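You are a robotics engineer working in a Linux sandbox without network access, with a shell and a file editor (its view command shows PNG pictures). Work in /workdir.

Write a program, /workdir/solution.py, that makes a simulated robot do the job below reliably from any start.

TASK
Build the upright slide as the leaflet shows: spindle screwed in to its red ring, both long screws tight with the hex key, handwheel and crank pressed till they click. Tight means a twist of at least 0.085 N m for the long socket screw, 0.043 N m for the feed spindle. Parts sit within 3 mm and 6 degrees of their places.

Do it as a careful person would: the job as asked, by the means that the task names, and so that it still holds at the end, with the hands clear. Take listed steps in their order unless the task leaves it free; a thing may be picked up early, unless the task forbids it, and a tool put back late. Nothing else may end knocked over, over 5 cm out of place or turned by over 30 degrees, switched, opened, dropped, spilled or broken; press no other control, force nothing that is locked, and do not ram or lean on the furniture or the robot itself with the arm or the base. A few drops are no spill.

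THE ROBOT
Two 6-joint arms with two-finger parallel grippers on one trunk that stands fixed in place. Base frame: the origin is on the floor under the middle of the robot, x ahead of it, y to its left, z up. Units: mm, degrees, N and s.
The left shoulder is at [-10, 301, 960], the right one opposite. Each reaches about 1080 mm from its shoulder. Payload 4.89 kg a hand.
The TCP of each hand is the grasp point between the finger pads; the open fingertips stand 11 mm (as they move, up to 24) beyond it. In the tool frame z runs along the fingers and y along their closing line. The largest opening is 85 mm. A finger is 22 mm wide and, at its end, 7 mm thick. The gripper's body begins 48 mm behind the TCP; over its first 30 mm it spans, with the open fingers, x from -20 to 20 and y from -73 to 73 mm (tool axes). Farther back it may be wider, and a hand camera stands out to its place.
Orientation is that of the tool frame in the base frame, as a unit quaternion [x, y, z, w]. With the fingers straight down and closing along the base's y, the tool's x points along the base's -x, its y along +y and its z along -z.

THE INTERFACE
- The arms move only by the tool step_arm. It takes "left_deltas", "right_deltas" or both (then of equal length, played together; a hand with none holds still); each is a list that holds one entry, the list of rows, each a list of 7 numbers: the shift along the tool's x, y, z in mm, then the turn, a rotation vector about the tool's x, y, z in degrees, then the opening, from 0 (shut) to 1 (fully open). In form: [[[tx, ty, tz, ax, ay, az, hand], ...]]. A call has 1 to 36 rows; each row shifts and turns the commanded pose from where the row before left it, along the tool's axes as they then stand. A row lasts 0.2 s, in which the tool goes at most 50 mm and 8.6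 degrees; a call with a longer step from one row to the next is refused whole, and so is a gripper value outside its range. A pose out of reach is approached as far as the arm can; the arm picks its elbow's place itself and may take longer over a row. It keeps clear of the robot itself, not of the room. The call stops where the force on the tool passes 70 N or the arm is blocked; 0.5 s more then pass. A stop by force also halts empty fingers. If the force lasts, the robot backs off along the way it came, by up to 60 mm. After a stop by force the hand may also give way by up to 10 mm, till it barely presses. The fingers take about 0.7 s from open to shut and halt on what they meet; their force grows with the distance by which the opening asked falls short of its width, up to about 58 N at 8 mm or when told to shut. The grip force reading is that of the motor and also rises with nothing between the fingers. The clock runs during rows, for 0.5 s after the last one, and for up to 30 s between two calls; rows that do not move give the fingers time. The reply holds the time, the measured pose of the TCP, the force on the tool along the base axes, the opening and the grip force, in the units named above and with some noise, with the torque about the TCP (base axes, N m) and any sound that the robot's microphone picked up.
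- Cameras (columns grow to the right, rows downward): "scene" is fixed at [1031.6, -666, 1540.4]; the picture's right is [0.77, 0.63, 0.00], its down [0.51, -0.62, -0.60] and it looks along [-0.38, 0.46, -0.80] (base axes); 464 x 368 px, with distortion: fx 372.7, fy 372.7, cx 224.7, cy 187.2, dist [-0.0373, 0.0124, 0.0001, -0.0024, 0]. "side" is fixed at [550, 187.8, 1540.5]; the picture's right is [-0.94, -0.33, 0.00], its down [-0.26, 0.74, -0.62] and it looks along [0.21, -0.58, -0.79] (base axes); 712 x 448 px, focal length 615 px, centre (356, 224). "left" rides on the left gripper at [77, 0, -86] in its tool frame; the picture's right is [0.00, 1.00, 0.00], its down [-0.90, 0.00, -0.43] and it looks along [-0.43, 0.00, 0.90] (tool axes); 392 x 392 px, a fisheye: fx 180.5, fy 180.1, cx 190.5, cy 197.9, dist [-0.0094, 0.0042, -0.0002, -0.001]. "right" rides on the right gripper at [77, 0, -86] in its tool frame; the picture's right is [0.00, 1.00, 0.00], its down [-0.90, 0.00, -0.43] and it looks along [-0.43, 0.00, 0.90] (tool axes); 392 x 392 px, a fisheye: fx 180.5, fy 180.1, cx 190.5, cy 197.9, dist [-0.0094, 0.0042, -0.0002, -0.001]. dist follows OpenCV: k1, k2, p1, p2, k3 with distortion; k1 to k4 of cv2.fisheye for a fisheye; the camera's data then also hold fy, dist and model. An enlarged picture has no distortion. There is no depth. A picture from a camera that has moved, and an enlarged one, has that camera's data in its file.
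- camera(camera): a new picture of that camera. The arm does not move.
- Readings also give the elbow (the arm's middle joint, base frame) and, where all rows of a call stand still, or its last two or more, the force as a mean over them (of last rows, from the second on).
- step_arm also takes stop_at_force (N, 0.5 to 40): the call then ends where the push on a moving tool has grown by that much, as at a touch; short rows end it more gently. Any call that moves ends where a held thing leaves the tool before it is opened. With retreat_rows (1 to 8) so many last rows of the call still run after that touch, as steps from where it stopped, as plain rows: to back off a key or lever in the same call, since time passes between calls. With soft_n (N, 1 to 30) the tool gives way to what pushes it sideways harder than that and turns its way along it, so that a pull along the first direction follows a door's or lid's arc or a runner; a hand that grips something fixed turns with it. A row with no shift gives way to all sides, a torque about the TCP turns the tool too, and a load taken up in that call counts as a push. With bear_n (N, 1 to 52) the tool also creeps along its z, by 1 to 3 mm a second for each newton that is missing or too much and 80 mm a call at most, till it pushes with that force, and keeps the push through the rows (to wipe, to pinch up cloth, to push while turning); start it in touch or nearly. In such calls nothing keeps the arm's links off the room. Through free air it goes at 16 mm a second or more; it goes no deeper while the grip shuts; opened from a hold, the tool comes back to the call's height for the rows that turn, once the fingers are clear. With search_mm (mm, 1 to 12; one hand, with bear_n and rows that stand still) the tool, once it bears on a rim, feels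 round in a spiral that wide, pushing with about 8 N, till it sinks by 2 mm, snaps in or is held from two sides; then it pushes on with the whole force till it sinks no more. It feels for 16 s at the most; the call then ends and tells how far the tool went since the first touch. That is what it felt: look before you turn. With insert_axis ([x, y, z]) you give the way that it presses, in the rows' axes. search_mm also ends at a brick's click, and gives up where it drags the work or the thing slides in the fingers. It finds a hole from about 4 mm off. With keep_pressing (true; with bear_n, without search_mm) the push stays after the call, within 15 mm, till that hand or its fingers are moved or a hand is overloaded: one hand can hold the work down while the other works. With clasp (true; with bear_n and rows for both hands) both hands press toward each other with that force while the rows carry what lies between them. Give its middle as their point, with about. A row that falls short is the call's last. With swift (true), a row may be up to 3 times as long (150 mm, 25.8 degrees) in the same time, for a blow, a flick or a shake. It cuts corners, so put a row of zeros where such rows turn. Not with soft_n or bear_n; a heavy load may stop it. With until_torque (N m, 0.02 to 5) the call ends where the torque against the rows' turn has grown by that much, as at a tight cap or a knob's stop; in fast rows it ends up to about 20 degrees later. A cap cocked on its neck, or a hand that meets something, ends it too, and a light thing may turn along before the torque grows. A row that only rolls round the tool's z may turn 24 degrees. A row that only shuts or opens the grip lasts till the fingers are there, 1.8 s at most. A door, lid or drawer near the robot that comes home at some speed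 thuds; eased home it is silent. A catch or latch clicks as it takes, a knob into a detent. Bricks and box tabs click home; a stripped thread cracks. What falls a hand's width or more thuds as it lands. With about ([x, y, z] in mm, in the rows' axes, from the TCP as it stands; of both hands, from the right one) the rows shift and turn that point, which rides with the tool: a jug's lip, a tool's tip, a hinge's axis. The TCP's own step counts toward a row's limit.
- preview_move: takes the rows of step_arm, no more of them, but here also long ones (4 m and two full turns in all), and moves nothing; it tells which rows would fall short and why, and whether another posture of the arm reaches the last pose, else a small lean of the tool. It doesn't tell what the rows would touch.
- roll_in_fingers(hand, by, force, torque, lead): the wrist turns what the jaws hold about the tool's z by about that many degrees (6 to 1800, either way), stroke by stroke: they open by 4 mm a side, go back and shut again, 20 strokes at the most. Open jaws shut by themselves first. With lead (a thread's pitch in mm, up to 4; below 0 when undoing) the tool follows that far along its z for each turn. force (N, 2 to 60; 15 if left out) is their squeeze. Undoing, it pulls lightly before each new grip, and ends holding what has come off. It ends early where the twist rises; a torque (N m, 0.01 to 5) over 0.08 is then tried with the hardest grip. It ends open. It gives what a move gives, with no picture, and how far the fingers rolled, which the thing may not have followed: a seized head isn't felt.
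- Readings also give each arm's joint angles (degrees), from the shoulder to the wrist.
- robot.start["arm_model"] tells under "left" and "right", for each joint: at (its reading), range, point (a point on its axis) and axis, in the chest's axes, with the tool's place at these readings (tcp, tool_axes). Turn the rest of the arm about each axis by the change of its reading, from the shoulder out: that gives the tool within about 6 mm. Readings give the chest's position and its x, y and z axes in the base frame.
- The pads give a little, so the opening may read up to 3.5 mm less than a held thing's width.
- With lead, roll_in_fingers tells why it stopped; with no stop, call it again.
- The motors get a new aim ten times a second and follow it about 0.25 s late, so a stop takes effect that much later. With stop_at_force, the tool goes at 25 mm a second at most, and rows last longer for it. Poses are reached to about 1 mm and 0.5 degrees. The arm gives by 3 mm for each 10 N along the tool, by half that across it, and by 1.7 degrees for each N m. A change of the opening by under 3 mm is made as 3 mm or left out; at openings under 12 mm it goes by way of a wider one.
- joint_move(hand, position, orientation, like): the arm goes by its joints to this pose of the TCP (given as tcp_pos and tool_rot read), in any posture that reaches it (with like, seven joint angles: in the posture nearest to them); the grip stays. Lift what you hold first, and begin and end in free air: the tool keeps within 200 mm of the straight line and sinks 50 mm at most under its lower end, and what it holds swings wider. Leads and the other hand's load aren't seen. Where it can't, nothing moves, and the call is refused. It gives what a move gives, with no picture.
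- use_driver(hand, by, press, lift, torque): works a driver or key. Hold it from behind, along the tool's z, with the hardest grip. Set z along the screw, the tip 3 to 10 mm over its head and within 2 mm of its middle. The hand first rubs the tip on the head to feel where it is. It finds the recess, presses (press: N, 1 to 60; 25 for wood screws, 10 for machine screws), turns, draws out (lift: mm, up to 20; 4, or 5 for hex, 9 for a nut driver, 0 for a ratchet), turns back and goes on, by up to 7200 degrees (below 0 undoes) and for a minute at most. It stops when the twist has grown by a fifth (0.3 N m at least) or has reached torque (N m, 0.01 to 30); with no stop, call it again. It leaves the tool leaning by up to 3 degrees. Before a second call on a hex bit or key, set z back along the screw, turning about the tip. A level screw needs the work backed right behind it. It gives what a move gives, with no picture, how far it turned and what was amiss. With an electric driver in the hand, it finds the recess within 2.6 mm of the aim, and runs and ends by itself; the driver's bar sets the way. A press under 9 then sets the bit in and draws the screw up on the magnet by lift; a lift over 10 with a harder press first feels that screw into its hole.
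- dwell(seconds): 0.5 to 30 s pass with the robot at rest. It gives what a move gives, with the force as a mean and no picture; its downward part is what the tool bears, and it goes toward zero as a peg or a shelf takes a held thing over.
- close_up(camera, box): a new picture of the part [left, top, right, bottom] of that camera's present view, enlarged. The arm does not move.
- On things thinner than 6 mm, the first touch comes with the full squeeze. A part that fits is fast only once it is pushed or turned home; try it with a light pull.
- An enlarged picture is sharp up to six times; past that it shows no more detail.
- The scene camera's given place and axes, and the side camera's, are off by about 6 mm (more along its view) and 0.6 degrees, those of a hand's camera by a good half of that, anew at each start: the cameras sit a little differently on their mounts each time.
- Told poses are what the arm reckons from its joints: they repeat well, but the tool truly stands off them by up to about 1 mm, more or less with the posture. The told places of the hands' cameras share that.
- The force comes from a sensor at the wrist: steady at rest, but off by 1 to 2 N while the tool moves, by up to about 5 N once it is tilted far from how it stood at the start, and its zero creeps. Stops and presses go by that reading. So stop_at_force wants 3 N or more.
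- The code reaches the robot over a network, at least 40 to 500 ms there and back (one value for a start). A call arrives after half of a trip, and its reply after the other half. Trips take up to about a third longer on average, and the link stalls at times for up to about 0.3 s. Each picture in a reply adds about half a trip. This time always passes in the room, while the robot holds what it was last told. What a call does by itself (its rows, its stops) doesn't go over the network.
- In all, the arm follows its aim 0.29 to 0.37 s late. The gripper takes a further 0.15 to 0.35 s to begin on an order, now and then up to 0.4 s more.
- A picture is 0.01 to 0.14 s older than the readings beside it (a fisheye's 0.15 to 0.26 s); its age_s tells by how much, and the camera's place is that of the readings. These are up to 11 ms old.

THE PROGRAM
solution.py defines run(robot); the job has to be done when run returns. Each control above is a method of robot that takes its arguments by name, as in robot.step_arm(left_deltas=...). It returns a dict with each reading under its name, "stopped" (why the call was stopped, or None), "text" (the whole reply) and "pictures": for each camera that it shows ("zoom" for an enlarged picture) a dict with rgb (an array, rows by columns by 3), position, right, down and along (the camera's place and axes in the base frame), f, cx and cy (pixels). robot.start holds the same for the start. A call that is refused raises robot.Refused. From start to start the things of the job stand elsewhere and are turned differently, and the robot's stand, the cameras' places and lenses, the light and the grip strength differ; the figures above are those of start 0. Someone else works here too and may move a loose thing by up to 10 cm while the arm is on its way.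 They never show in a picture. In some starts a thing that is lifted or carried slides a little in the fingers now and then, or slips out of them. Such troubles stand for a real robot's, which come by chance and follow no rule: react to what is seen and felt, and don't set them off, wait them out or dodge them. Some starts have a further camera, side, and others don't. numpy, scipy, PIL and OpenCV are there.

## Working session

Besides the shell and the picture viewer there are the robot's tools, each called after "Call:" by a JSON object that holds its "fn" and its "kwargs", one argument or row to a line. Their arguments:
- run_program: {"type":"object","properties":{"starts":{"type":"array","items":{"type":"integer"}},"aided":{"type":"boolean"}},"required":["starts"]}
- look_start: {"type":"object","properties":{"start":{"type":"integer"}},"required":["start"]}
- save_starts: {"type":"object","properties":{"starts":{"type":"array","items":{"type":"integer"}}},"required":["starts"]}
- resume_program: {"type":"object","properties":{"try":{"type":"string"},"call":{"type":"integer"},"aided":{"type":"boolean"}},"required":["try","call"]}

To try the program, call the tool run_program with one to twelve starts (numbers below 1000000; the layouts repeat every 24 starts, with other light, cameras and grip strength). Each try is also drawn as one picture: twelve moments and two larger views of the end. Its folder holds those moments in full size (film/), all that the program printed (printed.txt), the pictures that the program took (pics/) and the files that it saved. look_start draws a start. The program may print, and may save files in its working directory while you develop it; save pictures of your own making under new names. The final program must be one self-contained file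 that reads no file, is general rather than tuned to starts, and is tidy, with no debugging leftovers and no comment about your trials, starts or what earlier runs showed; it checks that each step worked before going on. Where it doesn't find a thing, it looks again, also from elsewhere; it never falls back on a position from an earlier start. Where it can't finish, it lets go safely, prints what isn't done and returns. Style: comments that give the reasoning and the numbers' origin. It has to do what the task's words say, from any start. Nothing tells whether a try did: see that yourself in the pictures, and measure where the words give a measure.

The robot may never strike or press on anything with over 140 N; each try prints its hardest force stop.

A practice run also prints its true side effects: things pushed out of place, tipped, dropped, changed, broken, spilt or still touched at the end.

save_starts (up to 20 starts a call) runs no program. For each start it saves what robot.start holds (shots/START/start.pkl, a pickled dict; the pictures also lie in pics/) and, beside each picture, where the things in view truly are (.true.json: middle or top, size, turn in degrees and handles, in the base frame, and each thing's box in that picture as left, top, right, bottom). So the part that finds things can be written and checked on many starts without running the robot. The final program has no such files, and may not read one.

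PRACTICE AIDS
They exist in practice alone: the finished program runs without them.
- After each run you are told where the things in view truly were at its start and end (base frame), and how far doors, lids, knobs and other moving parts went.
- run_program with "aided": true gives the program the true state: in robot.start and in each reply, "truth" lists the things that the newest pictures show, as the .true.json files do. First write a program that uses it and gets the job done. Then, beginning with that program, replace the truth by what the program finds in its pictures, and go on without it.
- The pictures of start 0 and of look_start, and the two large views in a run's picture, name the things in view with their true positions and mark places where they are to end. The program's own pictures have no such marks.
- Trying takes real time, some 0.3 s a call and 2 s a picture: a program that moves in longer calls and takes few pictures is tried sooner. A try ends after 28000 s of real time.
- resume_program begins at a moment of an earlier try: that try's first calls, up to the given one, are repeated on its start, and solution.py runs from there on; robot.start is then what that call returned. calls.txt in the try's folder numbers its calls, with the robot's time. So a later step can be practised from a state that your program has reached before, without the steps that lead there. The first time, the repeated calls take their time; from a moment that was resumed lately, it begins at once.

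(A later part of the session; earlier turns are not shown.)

```bash
cd /workdir && cat p1_shapes.py
```

```text
"""Builds the upright slide of the leaflet with one arm and its hand camera.

The program finds the bench by its bolted racks, calibrates the hand camera on the columns
that stand there and surveys the loose parts.  Each part is then measured from straight above,
picked up, measured again in the fingers, and lowered onto its freshly measured seat until it
is felt to rest at the right height.

Units are mm, degrees and N.  Poses are 4x4 matrices, in the base frame unless said otherwise.
"""
import contextlib
import copy
import functools
import itertools
from collections import namedtuple

import cv2
import numpy as np
from scipy import ndimage
from scipy.optimize import least_squares
from scipy.spatial.transform import Rotation


class Setback(Exception):
    """A step did not work out; it may be tried again."""


class Unreachable(Setback):
    """The arm finds no way to a place."""


class Dropped(Setback):
    """A part has left the fingers."""

    def __init__(self, part):
        super().__init__(f"the {part.name} left the fingers")
        self.part = part


# ------------------------------------------------------------------------------------ poses

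X, Y, Z = np.eye(3)


def shift(vector):
    pose = np.eye(4)
    pose[:3, 3] = vector
    return pose


def turn(axis, degrees, pivot=(0, 0, 0)):
    pose = np.eye(4)
    pose[:3, :3] = cv2.Rodrigues(np.radians(degrees) * np.asarray(axis, float))[0]
    pose[:3, 3] = pivot - pose[:3, :3] @ pivot
    return pose


def upright(position, yaw=0.0):
    return shift(position) @ turn(Z, yaw)


def tool_pose(position, yaw, lean=0.0):
    """Fingers down and closing across `yaw`; a lean tips them toward that direction."""
    return upright(position, yaw) @ turn(Y, 180 - lean)


def moved_to(pose, position):
    return shift(position - pose[:3, 3]) @ pose


def carry(pose, points):
    return np.asarray(points, float) @ pose[:3, :3].T + pose[:3, 3]


def inverse(pose):
    return np.linalg.inv(pose)


def length(vectors):
    return np.linalg.norm(vectors, axis=-1)


def heading(vector):
    return np.degrees(np.arctan2(vector[1], vector[0]))


def wrapped(degrees):
    return (degrees + 180) % 360 - 180


def around(point, width):
    """Eight points on a level circle."""
    angles = np.radians(range(0, 360, 45))
    return point + width / 2 * (np.outer(np.cos(angles), X) + np.outer(np.sin(angles), Y))


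def rotation_between(start, end):
    """The rotation vector from one pose to another, in the first one's axes."""
    return Rotation.from_matrix(start[:3, :3].T @ end[:3, :3]).as_rotvec(degrees=True)


# ----------------------------------------------------------------------------------- shapes

class Shape:
    """Boxes and turned bodies, for distances, and their edges, for matching with pictures."""

    def __init__(self):
        self.middles, self.halves, self.is_round = [], [], []
        self.low, self.high = np.full(3, np.inf), np.full(3, -np.inf)
        self.circles, self.lines, self.barrels = [], [], []
        self.fillets = []

    def solid(self, xs, ys, zs, is_round=False):
        low, high = np.sort(np.array([xs, ys, zs], float)).T
        self.low, self.high = np.minimum(self.low, low), np.maximum(self.high, high)
        self.middles.append((low + high) / 2)
        self.halves.append((high - low) / 2)
        self.is_round.append(is_round)
        return self

    def box(self, xs, ys, zs, chamfer=0.0):
        """A block with its edges; the chamfer runs round its top."""
        def outline(inset, z):
            return [np.array([xs[i] + inset * (1 - 2 * i), ys[j] + inset * (1 - 2 * j), z])
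                    for i, j in ((0, 0), (1, 0), (1, 1), (0, 1))]
        loops = [outline(0, zs[0]), outline(0, zs[1] - chamfer)]
        self.lines += zip(*loops)
        for loop in loops + [outline(chamfer, zs[1])] * (chamfer > 0):
            self.lines += zip(loop, loop[1:] + loop[:1])
        return self.solid(xs, ys, zs)

    def rounded(self, xs, ys, zs, radius):
        """A block with rounded edges, which show only where they are part of its outline."""
        sides = np.array([xs, ys, zs], float)
        for along in range(3):
            for signs in itertools.product((-1, 1), repeat=2):
                outward = np.insert(signs, along, 0)
                middle = sides.mean(1) + outward * (np.ptp(sides, axis=1) / 2 - radius)
                half = np.eye(3)[along] * (np.ptp(sides[along]) / 2 - radius)
                self.fillets.append((middle - half, middle + half, radius, outward))
        return self.solid(*sides + np.array([0.3, -0.3]) * radius)

    def turned(self, *profile):
        """A body of revolution about z from its (radius, height) profile, bottom to top."""
        self.circles += [(np.array([0.0, 0.0, z]), radius, 0) for radius, z in profile]
        for (r0, z0), (r1, z1) in zip(profile, profile[1:]):
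            radius = min(r0, r1)
            if z1 > z0:
                self.solid((-radius, radius), (-radius, radius), (z0, z1), is_round=True)
                self.barrels += [(radius, z0, z1)] * (r0 == r1)
        return self

    def holes(self, xs, z, bore, mouth=None):
        """Holes along the x axis; where the mouth is chamfered, the bore begins that much deeper."""
        circles = [(bore, 0)] if mouth is None else [(bore, mouth - bore), (mouth, 0)]
        self.circles += [(np.array([x, 0.0, z]), *circle) for x in xs for circle in circles]
        return self

    @property
    def is_rod(self):
        return np.argmax(self.high - self.low) == 2

    def distance(self, points):
        """The signed distance of points, given in the shape's frame, from its surface."""
        halves, is_round = np.array(self.halves), np.array(self.is_round)
        offset = abs(points[..., None, :] - np.array(self.middles))
        beyond = offset - halves
        radial = np.hypot(offset[..., 0], offset[..., 1]) - halves[:, 0]
        beyond[..., 0] = np.where(is_round, radial, beyond[..., 0])
        beyond[..., 1] = np.where(is_round, -np.inf, beyond[..., 1])
        return (length(np.maximum(beyond, 0)) + np.minimum(beyond.max(-1), 0)).min(-1)

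    def surface(self, spacing):
        """Points spread over the outside of every solid."""
        points = []
        for middle, half, is_round in zip(self.middles, self.halves, self.is_round):
            axes = [np.linspace(-1, 1, int(np.ceil(2 * h / spacing)) + 1) for h in half]
            grid = np.stack(np.meshgrid(*axes), -1).reshape(-1, 3)
            grid = grid[abs(grid).max(1) == 1]
            if is_round:
                grid[:, :2] /= np.maximum(1, length(grid[:, :2]))[:, None]
            points.append(middle + grid * half)
        return np.vstack(points)

    def edges(self, eye, spacing):
        """Points on all edges and on the outlines seen from `eye`, with their tangents."""
        lines, points, tangents = list(self.lines), [], []
        for radius, z0, z1 in self.barrels:
            if length(eye[:2]) > radius:
                for side in (-1, 1):
                    angle = np.arctan2(eye[1], eye[0]) + side * np.arccos(radius / length(eye[:2]))
                    base = radius * np.array([np.cos(angle), np.sin(angle), 0])
                    lines.append((base + z0 * Z, base + z1 * Z))
        for start, end, radius, outward in self.fillets:
            normal = np.cross(end - start, eye - start)
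            normal *= np.sign(normal @ outward) / length(normal)
            if (normal * outward >= 0).all():
                lines.append((start + radius * normal, end + radius * normal))
        for start, end in lines:
            count = max(1, int(length(end - start) / spacing))
            points.append(start + np.outer((np.arange(count) + 0.5) / count, end - start))
            tangents.append(np.tile((end - start) / length(end - start), (count, 1)))
        for middle, radius, depth in self.circles:
            sight = eye - middle  # a sunk circle is drawn where it appears in the face
            middle = middle + depth * sight * [1, 1, 0] / max(sight[2], length(sight) / 3)
            # Small circles get more than their share of points: they mark where parts mate.
            count = 4 * max(8, int(np.pi * radius / spacing / 2))
            angles = np.arange(count) * 2 * np.pi / count
            outward = np.outer(np.cos(angles), X) + np.outer(np.sin(angles), Y)
            points.append(middle + radius * outward)
            tangents.append(np.cross(Z, outward))
        return np.vstack(points), np.vstack(tangents)


class Thing:
    """A shape at a pose, and the hole that it stands in, if any."""

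    def __init__(self, shape, pose, name="", hole=None):
        self.shape, self.pose, self.name, self.hole = shape, pose, name, hole
        self.has_fallen = False  # if so, it may lie any way up and on top of other things
        self.missed_at = []  # where it was thought to lie since then, but was not got hold of

    @property
    def position(self):
        return self.pose[:3, 3]

    @property
    def middle(self):
        return carry(self.pose, (self.shape.low + self.shape.high) / 2)

    @property
    def top(self):
        """The upper end of its axis."""
        return carry(self.pose, self.shape.high * Z)

    def corners(self):
        return carry(self.pose, list(itertools.product(*zip(self.shape.low, self.shape.high))))

    def distance(self, points, within=np.inf):
        """Signed distances; those of `within` and more are not worked out."""
        local = carry(inverse(self.pose), points)
        near = ((local > self.shape.low - within) & (local < self.shape.high + within)).all(-1)
        result = np.full(near.shape, float(within))
        if near.any():
            result[near] = self.shape.distance(local[near])
        return result


def suppose(thing, question, **changes):
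    """The answer to a question if the thing had another pose or shape."""
    was = {name: getattr(thing, name) for name in changes}
    vars(thing).update(changes)
    try:
        return question()
    finally:
        vars(thing).update(was)


def in_sight(points, eye, things):
    """Which points are not hidden from the eye by any of the things."""
    rays = eye - points
    # Fine steps near the point catch its own part; later ones are finer than a finger is thick.
    steps = np.concatenate([[0.7, 1.5, 2.5, 4], np.arange(6, length(rays).min() - 30, 4)])
    samples = points[:, None] + (rays / length(rays)[:, None])[:, None] * steps[:, None]
    seen = np.ones(len(points), bool)
    low, high = samples.min((0, 1)), samples.max((0, 1))
    for thing in things:
        corners = thing.corners()
        if (corners.max(0) > low).all() and (corners.min(0) < high).all():
            seen[seen] = (thing.distance(samples[seen], within=1) > -0.1).all(1)
    return seen


def face(*rims, bore=()):
    """Circles about the origin: the rims at the end of a rod and the mouth of a hole."""
    outer = max(*rims, *bore, 0)
    shape = Shape().solid((-outer, outer), (-outer, outer), (-0.1, 0), is_round=True)
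    for circles in [*zip(rims), *[bore] * bool(bore)]:
        shape.holes([0], 0, *circles)
    return shape


# The parts, as measured in enlarged pictures.  Each stands on its origin as it does in the
# finished slide, with x along the line of the columns and the table's slots toward -y.
COLUMN_OFFSET = 24.0
CRANK_OFFSET = 19.0
BOTH_COLUMNS = (-COLUMN_OFFSET, COLUMN_OFFSET)
SHAPES = {
    "foot": Shape().box((-58, 58), (-38, 38), (0, 22), 0.9).holes(BOTH_COLUMNS, 22, 7.1, 8.15),
    "column": Shape().turned((6.5, 0), (7, 0.5), (7, 99.5), (6.5, 100)).holes([0], 100, 3.2, 4.1),
    "buffer ring": Shape().turned((12, 0), (12, 7.8)).holes([0], 8, 7.2, 8.4),
    "table": Shape().box((-38, 38), (-21, 13), (0, 35.8)).holes(BOTH_COLUMNS, 36, 7.15)
                    .turned((9, 36), (9, 41.5), (8.5, 42)).holes([0], 42, 4.35, 5.7)
                    .holes(BOTH_COLUMNS, 0, 7.15).holes([0], 0, 5),
    "spindle": Shape().turned((4.2, 0), (5, 0.8), (5, 37.5), (9, 37.5), (9, 43.3), (5, 43.5),
                              (5, 75.3), (4, 75.5), (4, 84.1), (3.05, 85)),
    "thrust ring": Shape().turned((10, 0), (10, 6.6), (9.6, 7)).holes([0], 7, 5.1, 6.25),
    "head plate": Shape().box((-38, 38), (-16, 16), (0, 16), 0.8).holes([0], 16, 5.1, 5.9)
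                         .holes(BOTH_COLUMNS, 16, 3.3, 4).holes(BOTH_COLUMNS, 0, 7.6).holes([0], 0, 10.8),
    "screw": Shape().turned((2.4, 0), (3, 0.6), (3, 118), (5, 118), (5, 123.5), (4.5, 124))
                    .holes([0], 124, 2.8),
    "key": Shape().turned((2.7, 0), (2.7, 70), (7.7, 70), (7.7, 91))
                  .rounded((-34, 34), (-8, 8), (90, 106), 4),
    "collar": Shape().turned((13, 0), (13, 11.8)).holes([0], 12, 5.1, 5.7),
    "handwheel": Shape().turned((12, 0), (27, 6), (27, 15), (26, 16)).holes([0], 16, 4.05, 4.55)
                        .holes([CRANK_OFFSET], 16, 3.15).holes([0], 0, 4.3),
    "crank": Shape().turned((2.4, 0), (3, 0.6), (3, 8), (6.4, 8), (6.4, 34.2), (4.7, 36)),
}
# Faces to aim by.
FOOT_HOLE, PLATE_HOLE, CRANK_HOLE = face(bore=(7.1, 8.15)), face(bore=(3.3, 4)), face(3.15)
COLUMN_TOP, NUT_MOUTH = face(6.5, 7, bore=(3.2, 4.1)), face(8.5, 9, bore=(4.35, 5.7))
SCREW_HEAD, COLLAR_TOP = face(2.8, 4.5, 5), face(13, bore=(5.1, 5.7))
SPINDLE_TOP = face(3.05, 4).holes([0], -9.6, 5)
ROUND_PARTS = ("column", "buffer ring", "spindle", "thrust ring", "screw", "collar", "handwheel", "crank")
# The ways in which a part can lie, as a tilt and a roll about its own axis.  All but the first
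# come only of a fall; rings and columns are the same either way up.
UPRIGHT, ON_SIDE, ON_BACK = (0, 0), (90, 0), (180, 0)
LYING = {
    "foot": [UPRIGHT],
    "table": [UPRIGHT, ON_BACK, ON_SIDE, (90, 90), (90, 180), (90, 270)],
    "head plate": [UPRIGHT, ON_BACK, ON_SIDE, (90, 90)],
    "handwheel": [UPRIGHT, ON_BACK, ON_SIDE],
    "buffer ring": [UPRIGHT, ON_SIDE], "thrust ring": [UPRIGHT, ON_SIDE], "collar": [UPRIGHT, ON_SIDE],
    "column": [ON_SIDE, UPRIGHT], "screw": [ON_SIDE],
    "spindle": [(94, 0), UPRIGHT],  # it lies level on its ring, or 7 degrees down at the top
    "crank": [ON_SIDE, UPRIGHT, ON_BACK], "key": [(90, 90)],
}


@functools.lru_cache(None)
def rests(kind):
    """The poses in which a part can lie on z = 0, about the origin."""
    shape = SHAPES[kind]
    poses = [turn(Y, tilt) @ turn(Z, roll) for tilt, roll in LYING[kind]]
    return [shift([*-Thing(shape, pose).middle[:2], -carry(pose, shape.surface(2))[:, 2].min()]) @ pose
            for pose in poses]


def topple(kind, pose):
    """How far a part is tipped from the way it should lie: 1 for a quarter turn, 2 on its back."""
    return rests(kind)[0][2, 2] - pose[2, 2]
```

```bash
cd /workdir && cat p2_vision.py
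```

```text
# ----------------------------------------------------------------------------------- vision

def camera_pose(data):
    pose = np.eye(4)
    pose[:3] = np.array([data["right"], data["down"], data["along"], data["position"]], float).T
    return pose


def project(lens, pose, points):
    """Pixels of points, for a camera with these lens data at this pose."""
    local = carry(inverse(pose), points)
    off_axis = length(local[..., :2]) + 1e-9
    if lens.get("model") == "fisheye":
        radius = np.arctan2(off_axis, local[..., 2])
    else:
        radius = np.minimum(off_axis / np.maximum(local[..., 2], 1e-6), 20)
    k1, k2 = lens.get("dist", (0, 0))[:2]
    scale = radius * (1 + k1 * radius ** 2 + k2 * radius ** 4) / off_axis
    focal = np.array([lens["f"], lens.get("fy", lens["f"])])
    return local[..., :2] * scale[..., None] * focal + [lens["cx"], lens["cy"]]


def sample(image, pixels):
    """The image at an array of pixels; zero outside it."""
    flat = pixels.reshape(-1, 2).astype(np.float32)
    rows = np.resize(flat, (-(-len(flat) // 1024), 1024, 2))  # OpenCV limits a map's sides
    values = cv2.remap(image, rows, None, cv2.INTER_LINEAR)
    return values.reshape(-1, *image.shape[2:])[:len(flat)].reshape(pixels.shape[:-1] + image.shape[2:])


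def smooth(image, sigma):
    return cv2.GaussianBlur(image, (0, 0), sigma)


def edge_map(tone, blur):
    """Edge direction as a doubled angle, about 1 long on any clear edge, light or dark.

    Doubling makes an edge count the same whichever side is brighter, as shiny parts need.
    """
    soft = smooth(tone, blur)
    dx, dy = (cv2.Sobel(soft, cv2.CV_32F, *order, scale=1 / 8) for order in ((1, 0), (0, 1)))
    energy = (dx * dx + dy * dy).sum(-1)
    grain = 3 * np.median(energy) + (0.012 / blur) ** 2
    doubled = np.dstack([(dx * dx - dy * dy).sum(-1), 2 * (dx * dy).sum(-1)])
    return doubled / (0.5 * energy + smooth(energy, 1.5 * blur) + grain)[..., None]


class Picture:
    """A picture with its camera's pose and the things that may block the view."""

    def __init__(self, data, pose=None, tool=None, blockers=()):
        self.lens, self.tool, self.blockers = data, tool, list(blockers)
        self.pose = camera_pose(data) if pose is None else pose
        # On a log scale, black parts show their edges as well as bright ones do.
        self.tone = np.log(np.asarray(data["rgb"], np.float32) + 8)
        self.edge_maps = {}

    @property
    def eye(self):
        return self.pose[:3, 3]

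    def project(self, points):
        return project(self.lens, self.pose, points)

    def behind(self, things):
        """The same picture with more things that may block the view."""
        picture = copy.copy(self)
        picture.blockers = self.blockers + list(things)
        return picture

    def ray(self, pixels):
        """The directions of pixels of an enlarged picture."""
        across = (pixels - [self.lens["cx"], self.lens["cy"]]) / self.lens["f"]
        return across @ self.pose[:3, :2].T + self.pose[:3, 2]

    def holds(self, pixels, margin=3):
        return ((pixels > margin) & (pixels < np.array(self.tone.shape[1::-1]) - 1 - margin)).all(-1)

    def colours(self):
        """Log ratios green/red and green/blue and log brightness, all relative to the green mat.

        Set against the mat, they depend neither on the light nor on the camera's colour cast.
        """
        colours = smooth(self.tone, 0.8) @ np.float32([[-1, 0, 0], [1, 1, 1], [0, -1, 0]])
        mat = (colours[..., 0] > 0.27) & (colours[..., 1] > 0.04)
        return colours - (np.median(colours[mat], 0) if mat.any() else np.float32([0.4, 0.2, 4.3]))

    def unblocked(self):
        """1 where an enlarged picture shows the room and 0 where it shows the hand and its load."""
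        size = np.array(self.tone.shape[1::-1])
        pixels = (np.stack(np.meshgrid(range(50), range(50)), -1) + 0.5) * size / 50
        points = self.eye + self.ray(pixels)[..., None, :] * np.arange(40, 240, 6)[:, None]
        hidden = np.zeros((50, 50), bool)
        for thing in self.blockers:
            hidden |= (thing.distance(points, within=4) < 3).any(-1)
        return cv2.resize(np.float32(~hidden), size)

    def likeness(self, colour, points):
        """How nearly each point shows this colour, from 0 to 1; 0 where it can't be seen."""
        mean, spread = np.float32(colour)
        image = np.exp(-(((self.colours - mean) / spread) ** 2).sum(-1) / 2)
        return sample(np.minimum(1.5 * image, 1) * self.unblocked, self.project(points))

    def edge_strength(self, pixels, normals, blur):
        """How well the picture shows an edge with this normal at each pixel, up to about 1."""
        if blur not in self.edge_maps:
            self.edge_maps[blur] = edge_map(self.tone, blur)
        nx, ny = normals[..., 0], normals[..., 1]
        doubled = sample(self.edge_maps[blur], pixels)
        return doubled[..., 0] * (nx * nx - ny * ny) + doubled[..., 1] * 2 * nx * ny


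# One way in which a thing may be off: a shift along the axis or, with a pivot, a turn about it.
Play = namedtuple("Play", "axis span pivot", defaults=[None])
Match = namedtuple("Match", "pose quality amounts")


def displaced(pose, plays, amounts):
    for play, amount in zip(plays, amounts):
        step = shift(play.axis * amount) if play.pivot is None else turn(play.axis, amount, play.pivot)
        pose = step @ pose
    return pose


def flat_play(middle, reach, yaw=0.0):
    """The plays of a thing that rests on a level face; turns come first, so the pivot holds."""
    return [Play(Z, yaw, np.array(middle))] * (yaw > 0) + [Play(X, reach), Play(Y, reach)]


class Outline:
    """The edges of a thing that a picture should show, and how they move with its plays."""

    def __init__(self, picture, itself, plays, amounts):
        self.picture, self.start, self.plays = picture, itself.pose, plays
        shape, here = itself.shape, displaced(itself.pose, plays, amounts)
        spacing = length(shape.high - shape.low) / 90
        points, tangents = shape.edges(carry(inverse(here), picture.eye), spacing)
        world = carry(here, points)
        rays = world - picture.eye
        end_on = length(np.cross(tangents @ here[:3, :3].T, rays)) < 0.2 * length(rays)
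        keep = picture.holds(picture.project(world)) & ~end_on
        if keep.any():
            others = [thing for thing in picture.blockers if thing is not itself]
            keep[keep] = in_sight(world[keep], picture.eye, [Thing(shape, here), *others])
        self.points, self.tangents = points[keep], tangents[keep]

    def at(self, amounts):
        """Pixels, their normals, and the pixels' motion per unit of each play."""
        def pixels(points, change=0):
            return self.picture.project(carry(displaced(self.start, self.plays, amounts + change), points))
        base = pixels(self.points)
        along = pixels(self.points + 0.1 * self.tangents) - base
        normals = along[:, ::-1] * [1, -1] / (length(along)[:, None] + 1e-9)
        motion = [(pixels(self.points, 0.1 * unit) - base) / 0.1 for unit in np.eye(len(amounts))]
        return base, normals, np.stack(motion, -1)


def match(picture, thing, plays):
    """Moves a thing within its plays until its edges lie on the picture's.

    A grid search on blurred edges proposes places, least squares refines each, and the one with
    the greatest share of its edges in the picture wins: that share is the quality.
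    """
    spans, nothing = np.array([play.span for play in plays], float), np.zeros(len(plays))
    outline = Outline(picture, thing, plays, nothing)
    if len(outline.points) < 20:
        return Match(thing.pose, 0.0, nothing)
    pixels, normals, motion = outline.at(nothing)
    reach = spans * np.sqrt((motion ** 2).sum(1).mean(0))
    for blur in (1.5, 2.2, 3.3, 5, 7.5):
        counts = 2 * np.round(reach / (1.3 * blur)).astype(int) + 1
        if counts.prod() < 12000:
            break
    axes = [np.linspace(-span, span, n) if n > 1 else [0.0] for span, n in zip(spans, counts)]
    grid = np.stack(np.meshgrid(*axes, indexing="ij"), -1)
    few = np.random.default_rng(0).permutation(len(pixels))[:160]
    trial = pixels[few] + np.tensordot(grid, motion[few], ([-1], [-1]))
    score = picture.edge_strength(trial, normals[few], blur).mean(-1)
    peaks = score == ndimage.maximum_filter(score, 3)
    results = []
    for amounts in grid[peaks][np.argsort(-score[peaks])[:4]]:
        outline = Outline(picture, thing, plays, amounts)
        # A place at which the thing is all but hidden would fit any edge that happens to lie there.
        if len(outline.points) >= max(20, len(pixels) / 2):
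            results.append(refine(outline, amounts, spans, blur))
    return max(results, key=lambda result: result.quality, default=Match(thing.pose, 0.0, nothing))


def refine(outline, amounts, spans, first_blur):
    """Pulls each edge point toward the nearest strong edge across it, at ever finer blur."""
    picture = outline.picture
    for blur in [blur for blur in (7.5, 5, 3.3, 2.2, 1.5, 1, 1) if blur <= first_blur]:
        offsets = np.linspace(-2.5, 2.5, 21) * blur
        for _ in range(2):
            pixels, normals, motion = outline.at(amounts)
            across = pixels[:, None] + normals[:, None] * offsets[:, None]
            strength = picture.edge_strength(across, normals[:, None], blur)
            best = (strength * np.exp(-(offsets / blur) ** 2 / 18)).argmax(1)
            miss, height = offsets[best], np.clip(strength.max(1), 0, 1)
            slope, change = np.einsum("ni,nik->nk", normals, motion), np.zeros(len(amounts))
            for _ in range(4):
                weight = height ** 2 / (1 + ((miss - slope @ change) / (0.7 * blur)) ** 2)
                # Errors of the model are shared by its points, so they count as 20 measurements.
                weight *= 20 / len(weight) / blur ** 2
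                prior = np.diag((2 / spans) ** 2)
                change = np.linalg.solve(slope.T * weight @ slope + prior,
                                         slope.T * weight @ miss - prior @ amounts)
            amounts = amounts + change
    pixels, normals, _ = outline.at(amounts)
    near = pixels[:, None] + normals[:, None] * np.array([-0.8, 0, 0.8])[:, None]
    quality = np.clip(picture.edge_strength(near, normals[:, None], 1).max(1) / 0.5, 0, 1).mean()
    return Match(displaced(outline.start, outline.plays, amounts), float(quality), amounts)


def edge_fit(picture, thing):
    """The mean strength of the picture's edges along a thing's, as it stands."""
    outline = Outline(picture, thing, [Play(X, 1)], np.zeros(1))
    if len(outline.points) == 0:
        return 0.0
    pixels, normals, _ = outline.at(np.zeros(1))
    return picture.edge_strength(pixels, normals, 1.5).mean()


def footprints(evidence, grid, shape, rest, yaws, count):
    """The poses at which a shape's footprint is best filled with evidence and set off from its
    surroundings, each with a score of up to 1.

    `evidence` runs from -1 to 1 over a regular `grid` of points, whose columns follow the base's
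    x and whose rows its y.  `rest` sets the shape down on z = 0, about the origin.
    """
    cell = grid[0, 1, 0] - grid[0, 0, 0]
    thing = Thing(shape, rest)
    half = int(length(thing.corners()[:, :2]).max() / cell) + 4
    steps = np.arange(-half, half + 1) * cell
    heights = np.linspace(0, thing.corners()[:, 2].max(), 7)
    gap = thing.distance(np.stack(np.meshgrid(steps, steps, heights), -1), 4 * cell).min(-1)
    inside, around = gap < 0, (gap > cell / 2) & (gap < 3.5 * cell)
    template = np.float32(inside / inside.sum() - around / around.sum()) / 2
    scores = []
    for yaw in yaws:
        turned = cv2.warpAffine(template, cv2.getRotationMatrix2D((half, half), -yaw, 1), template.shape)
        scores.append(cv2.filter2D(np.float32(evidence), -1, turned, borderType=cv2.BORDER_CONSTANT))
    best, which = np.max(scores, 0), np.argmax(scores, 0)
    peaks = np.argwhere(best == ndimage.maximum_filter(best, half))
    peaks = sorted(map(tuple, peaks), key=lambda peak: -best[peak])[:count]
    return [(best[peak], upright(grid[peak], yaws[which[peak]]) @ rest) for peak in peaks]


def level_grid(middle, reach, cell):
    steps = np.arange(-reach, reach, cell)
    return np.stack(np.meshgrid(steps, steps, [0.0]), -1)[:, :, 0] + middle
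```

```bash
cd /workdir && cat p3_bench.py
```

```text
# ------------------------------------------------------------------------------------ bench

# Colours as Picture.colours gives them: the mean and the spread seen across pictures.
MAT = ((0, 0, 0), (0.1, 0.1, 0.8))
WOOD = ((-0.8, 0.14, -0.4), (0.25, 0.15, 0.5))
WHITE = ((-0.38, -0.14, 0.7), (0.12, 0.1, 0.5))
BLACK = ((-0.39, -0.13, -1.0), (0.14, 0.12, 0.5))
STEEL = ((-0.33, -0.12, 0.3), (0.15, 0.12, 0.9))
BRASS = ((-0.52, 0.39, 0.25), (0.15, 0.18, 0.6))
COLOURS = {
    "foot": ((-0.13, -0.34, -0.1), (0.1, 0.1, 0.5)),
    "buffer ring": ((-1.7, -0.2, -1.0), (0.5, 0.2, 0.6)),
    "head plate": ((-0.36, -0.2, -0.5), (0.12, 0.1, 0.35)),
    "key": ((-0.14, -0.55, -0.3), (0.15, 0.2, 0.6)),
    "thrust ring": BRASS, "table": WHITE, "collar": WHITE, "handwheel": WHITE,
    "crank": BLACK, "screw": BLACK, "column": STEEL, "spindle": STEEL,
}

# The bench's frame lies on the mat under the first column, with x along the racks, away from
# the robot.  The racks are bolted down, so once they are found, so are the bench's edges and
# all else that is fixed to it.  The sizes were measured in the hand camera's pictures.
NOMINAL_BENCH_HEIGHT = 740.0
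RACKS = (Shape().box((-18, 108), (-17, 17), (0, 36)).box((-18, 108), (51, 85), (0, 36))
         .holes([0, 45], 104, 3.2, 4.1).holes([0, 45], 104, 6.5).holes([0, 45], 103.5, 7))  # and both columns
WOODWORK = (Shape().solid((-18, 108), (-17, 17), (0, 36)).solid((-18, 108), (51, 85), (0, 36))
            .solid((-22, 152), (163, 197), (0, 22)).solid((197, 231), (213, 247), (0, 32))
            .solid((153, 187), (10, 40), (0, 12)))
RACK_HOLES = {"column": [(0, 0), (45, 0)], "spindle": [(90, 0)],
              "screw": [(-3, 68), (33, 68)], "key": [(91, 68)]}
RACK_MOUTHS = {"column": face(7.6), "spindle": face(5.6), "screw": face(3.6), "key": face(3.5)}
RACK_FLOOR, RACK_DEPTH = 4.0, 32.0  # the holes end this far above the mat and are this deep
LOOSE_PARTS = ("foot", "table", "handwheel", "head plate", "collar", "crank", "thrust ring",
               "buffer ring", "buffer ring")
MAT_LOW, MAT_HIGH = np.array([-85, -590]), np.array([280, 160])  # the part of it that is free
LEAFLET_LEAN, LEAFLET_WIDTH = 27, 450
FIXTURES = (
    (Shape().solid((-85, 600), (-590, 690), (-40, 0)), np.eye(4)),  # bench top
    (WOODWORK, np.eye(4)),
    (Shape().solid((-30, 120), (-10, 10), (0, 6)).solid((-30, 120), (58, 78), (0, 6))
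     .solid((-34, 164), (170, 190), (0, 6)).solid((160, 180), (-3, 53), (0, 6))
     .solid((204, 224), (200, 260), (0, 6)), np.eye(4)),  # bolted tabs
    (Shape().solid((-15, 145), (172, 188), (0, 75)).solid((198, 230), (214, 246), (0, 150))
     .solid((-85, 280), (245, 690), (0, 60)), np.eye(4)),  # the other kit and its screwdriver
    (Shape().solid((0, 200), (165, 690), (0, 340)), shift(280 * X) @ turn(Y, LEAFLET_LEAN)),  # its leaflet
    (Shape().solid((-600, 600), (-700, -585), (-700, 900)), np.eye(4)),  # wall
    (Shape().solid((-1100, -186), (-700, -480), (-700, 900)), np.eye(4)),  # door frame
)


# The pose of a part that stands in it, how deep it is, and the face to aim by.
Hole = namedtuple("Hole", "pose depth mouth")


def leaflet(frame, ends):
    """A leaflet that leans back from its lower edge, which runs along the frame's y."""
    return Thing(Shape().solid((-5, 200), ends, (0, 340)), frame @ turn(Y, LEAFLET_LEAN))


def rack_guesses(pictures):
    """Frames at which wood on green, summed over the pictures, is laid out like the racks."""
    grid = level_grid([700, 0, NOMINAL_BENCH_HEIGHT + 25], 900, 5)
    evidence = np.mean([picture.likeness(WOOD, grid) - picture.likeness(MAT, grid)
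                        for picture in pictures], 0)
    rest = shift([-100, -110, 0])
    found = footprints(evidence, grid, WOODWORK, rest, range(-90, 91, 3), 3)
    return [(score, shift(-25 * Z) @ pose) for score, pose in found]


class Bench:
    """What is known to stand on the bench."""

    def __init__(self):
        self.frame = None
        self.fixtures, self.parts, self.holes = [], [], {}
        self.unsurveyed = True

    def set_frame(self, frame):
        self.frame = frame
        self.fixtures = [Thing(shape, frame @ pose) for shape, pose in FIXTURES]
        self.fixtures.append(leaflet(frame @ shift(235 * X), (-480, 170)))  # as near as it may be, until seen
        # The key's handle lies across its rack.
        self.holes = {kind: [Hole(frame @ upright([x, y, RACK_FLOOR], 90), RACK_DEPTH, RACK_MOUTHS[kind])
                             for x, y in spots] for kind, spots in RACK_HOLES.items()}
        self.parts = [Thing(SHAPES[kind], hole.pose, kind, hole)
                      for kind, holes in self.holes.items() for hole in holes]

    def find_leaflet(self, pictures):
        """The slide's leaflet stands loose; its lower edge is a long line between mat and white."""
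        def beside(frames, side):
            return np.array([carry(frame, np.outer(along, Y) + side * X) for frame in frames])

        along = np.arange(-320, 321, 10)
        frames = [self.frame @ upright([x, -150, 0], slant)
                  for x in range(200, 380, 3) for slant in range(-20, 21)]
        before, behind = beside(frames, -5), beside(frames, 5)
        edges = np.max([picture.likeness(MAT, before) * picture.likeness(WHITE, behind)
                        for picture in pictures], 0)
        best = edges.sum(1).argmax()
        seen = along[edges[best] > 0.5]
        if len(seen) >= 10:
            # It ends only where the mat is seen to go on past that line.
            beyond = beside([frames[best]], 20)[0]
            bare = along[np.max([picture.likeness(MAT, beyond) for picture in pictures], 0) > 0.5]
            first, last = np.percentile(seen, (15, 85))
            low, high = max([along[0], *bare[bare < first]]), min([along[-1], *bare[bare > last]])
            first, last = seen[(seen >= low) & (seen <= high)][[0, -1]]
            ends = max(low, last - LEAFLET_WIDTH), min(high, first + LEAFLET_WIDTH)
            self.fixtures[-1] = leaflet(frames[best], ends)

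    @property
    def height(self):
        return self.frame[2, 3]

    @property
    def middle(self):
        return carry(self.frame, [*(MAT_LOW + MAT_HIGH) / 2, 0])

    @property
    def things(self):
        """Until every loose part has been seen, the tallest of them might lie anywhere."""
        anywhere = Shape().solid(*zip(MAT_LOW, MAT_HIGH), (0, SHAPES["table"].high[2]))
        return self.known + [Thing(anywhere, self.frame)] * self.unsurveyed

    @property
    def known(self):
        return self.fixtures + self.parts

    def free_holes(self, kind):
        return [hole for hole in self.holes[kind] if all(part.hole is not hole for part in self.parts)]

    def inset(self, points):
        """How far points are inside the mat's edges toward the robot and the wall."""
        return (carry(inverse(self.frame), points)[..., :2] - MAT_LOW).min(-1)

    def gap(self, thing, pose, enough=40.0):
        """The least distance that a thing at this pose has from the mat's edges and other things."""
        points = carry(pose, thing.shape.surface(12))
        others = [other for other in self.known[1:] if other is not thing]
        return min(self.inset(points).min(), *[other.distance(points, enough).min() for other in others])

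    def room(self, spots, ignore=()):
        """How far points on the mat are from its near edges and from all known things, up to 120."""
        points = np.stack([spots * [1, 1, 0] + (self.height + z) * Z for z in (3, 10)])
        gaps = [other.distance(points, 120).min(0) for other in self.known[1:] if other not in ignore]
        return np.min([*gaps, self.inset(spots)], 0)

    def proposals(self, pictures, part, rest, ignore):
        """Poses on the mat at which a part's footprint shows its colour, as (score, picture, pose)."""
        top, proposals = Thing(part.shape, rest).corners()[:, 2].max(), []
        step = 3 if part.name == "screw" else 10  # so slender, it soon misses its footprint
        yaws = [0] if part.name in ROUND_PARTS and abs(rest[2, 2]) > 0.99 else range(0, 360, step)
        for picture in pictures:
            ray = picture.ray(np.array(picture.tone.shape[1::-1]) / 2)
            grid = level_grid(picture.eye + ray * (self.height + 0.8 * top - picture.eye[2]) / ray[2], 230, 2)
            # The floor and the bench's rim are as grey as steel, so they count for nothing.
            evidence = (2 * picture.likeness(COLOURS[part.name], grid) - 1) * (self.inset(grid) > 6)
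            for score, pose in footprints(evidence, grid, part.shape, rest, yaws, 8):
                pose = shift(-0.8 * top * Z) @ pose
                if score > 0.2 and self.room(Thing(part.shape, pose).middle, ignore) > 1:
                    proposals.append((score, picture, pose))
        return sorted(proposals, key=lambda proposal: -proposal[0])

    def recognise(self, pictures, part, instead_of=(), least_quality=0.6):
        """The poses at which the pictures show a loose part, one for each place, the likeliest first.

        Its colour and footprint propose places, and its edges decide between them.
        """
        def near(thing, entries):
            return sum(length((other.middle - thing.middle)[:2]) < 25 for _, other in entries)

        ways, ignore, found = rests(part.name), [part, *instead_of], []
        others = [other for other in self.known if other not in ignore]
        # The racks, their tabs and the foot are broad enough to keep up a part that lands steady on them.
        perches = self.fixtures[1:3] + [other for other in self.parts if other.name == "foot"]
        for rest in ways if part.has_fallen else ways[:1]:
            is_steady = part.name in RACK_HOLES or np.isclose(abs(rest[2, 2]), abs(ways[0][2, 2]))
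            may_perch, tried = part.has_fallen and is_steady, []
            overlooked = ignore + perches if may_perch else ignore
            for score, picture, pose in self.proposals(pictures, part, rest, overlooked):
                thing = Thing(part.shape, pose, part.name)
                if len(tried) < 8 and near(thing, tried) < 3:
                    thing.pose = landed(thing, picture.eye, others) if may_perch else pose
                    if in_sight(thing.middle[None], picture.eye, others).all():
                        thing.pose, quality, _ = match_lying(picture.behind(others), thing, 9, 12)
                        tried.append((score * quality * (quality > least_quality), thing))
            # Its holes go right through, so a head plate on its back passes for upright as well.
            favour = 1.08 if rest[2, 2] < -0.9 and part.name == "head plate" else 1
            found += [(favour * merit, thing) for merit, thing in tried if merit > 0.15]
        found.sort(key=lambda entry: -entry[0])
        return [thing.pose for i, (_, thing) in enumerate(found) if not near(thing, found[:i])]


def landed(part, eye, others):
    """The pose of a fallen part that seems to lie on the mat, if other things in fact hold it up.

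    That is the lowest along the line of sight, a rod at any slope, at which it cuts into none
    of them, give or take the error of its place.  It lies no higher than the racks are.
    """
    middle, axis = part.middle, part.pose[:3, 2]
    ray, slopes, errors = (eye - middle) / (eye - middle)[2], [0], [0 * X, 3 * X, -3 * X, 3 * Y, -3 * Y]
    if part.shape.is_rod and abs(axis[2]) < 0.5:
        slopes, errors = sorted(range(-36, 37, 3), key=abs), errors + [8 * axis, -8 * axis]
    poses = [turn(np.cross(axis, Z), slope, middle) @ part.pose for slope in slopes]
    points = np.array([carry(pose, part.shape.surface(7)) for pose in poses])
    points = points[:, None] + np.array(errors)[:, None]
    near = [other for other in others if other.distance(points[0, 0], 20).min() < 20]
    for lift in range(0, 42, 2):
        gaps = [other.distance(points + lift * ray, 1).min(-1) for other in near]
        fits = np.min([np.ones(points.shape[:2]), *gaps], 0).max(-1) > -0.8
        if fits.any():
            return shift(lift * ray) @ poses[fits.argmax()]
    return part.pose


def find_crank_hole(picture, pose):
    """How clearly a picture shows the hole of a handwheel, and the wheel's pose turned to suit it."""
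    hole = shift([CRANK_OFFSET, 0, SHAPES["handwheel"].high[2]])
    poses = [pose @ turn(Z, spin) for spin in range(0, 360, 3)]
    fits = [edge_fit(picture, Thing(CRANK_HOLE, pose @ hole)) for pose in poses]
    return max(fits), poses[np.argmax(fits)]


def which_way_up(picture, part, pose):
    """Flips the pose of a table or handwheel if need be: only their tops show the nut or the hole."""
    if abs(pose[2, 2]) < 0.9 or part.name not in ("table", "handwheel"):
        return pose
    top = part.shape.high * Z
    down, up = sorted([pose, pose @ turn(Y, 180, top / 2)], key=lambda pose: pose[2, 2])
    if part.name == "table":
        return up if picture.likeness(BRASS, around(carry(up, top), 15)).max() > 0.4 else down
    return up if find_crank_hole(picture, up)[0] > 0.4 else down  # a hole gives 0.5 or more, a bare face 0.3


def match_lying(picture, part, reach, yaw):
    """Matches a part that lies on a level face, both ways round if its ends differ."""
    is_level = abs(part.pose[2, 2]) > 0.99
    if is_level and part.name in ROUND_PARTS:
        return match(picture, part, flat_play(part.middle, reach))
    # The twin of a rod that leans on something keeps that slope.
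    is_propped = part.shape.is_rod and abs(part.pose[2, 2]) > 0.14
    axis = np.cross(np.cross(part.pose[:3, 2], Z), part.pose[:3, 2]) if is_propped else Z
    twin = Thing(part.shape, turn(axis / length(axis), 180, part.middle) @ part.pose)
    ways_round = [part, twin] if part.name == "table" or not is_level else [part]
    return max((match(picture, thing, flat_play(part.middle, reach, yaw)) for thing in ways_round),
               key=lambda found: found.quality)


def match_held(picture, part, spot, may_have_turned):
    """Matches a part that the pads hold at a spot: as it was grasped, slid down, or anyhow.

    The pads leave it a shift along them and a turn about the closing line.  From the camera, a
    slide down looks much like a shift across, so the plainest account that fits is taken.
    """
    (x, y, z), spot = picture.tool[:3, :3].T, carry(part.pose, spot)
    slight = [Play(x, 1.5, spot), Play(y, 1)] * may_have_turned
    if may_have_turned and (part.name not in ROUND_PARTS or part.pose[:3, 2] @ z > -0.9):
        slight.insert(0, Play(z, 1.5, spot))
    lean = [Play(y, 4, spot), Play(x, 1.2)] * may_have_turned
    accounts = [(0, lean + [Play(z, 0.6)]), (0.03, lean + [Play(-Z, 20)])]
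    accounts += [(0.1, [Play(y, 15, spot), Play(x, 8), Play(z, 15)])] * may_have_turned
    results = []
    for doubt, plays in accounts:
        found = match(picture, part, slight + plays)
        strain = ((found.amounts / [play.span for play in slight + plays]) ** 2).sum()
        # Closing pads may draw a flat part up, but a rod rises in them only if it is pushed.
        has_risen = may_have_turned and part.shape.is_rod and found.pose[2, 3] > part.position[2] + 0.7
        results.append((found.quality - doubt - 0.04 * has_risen - 0.02 * strain, found))
    return max(results, key=lambda result: result[0])[1]
```

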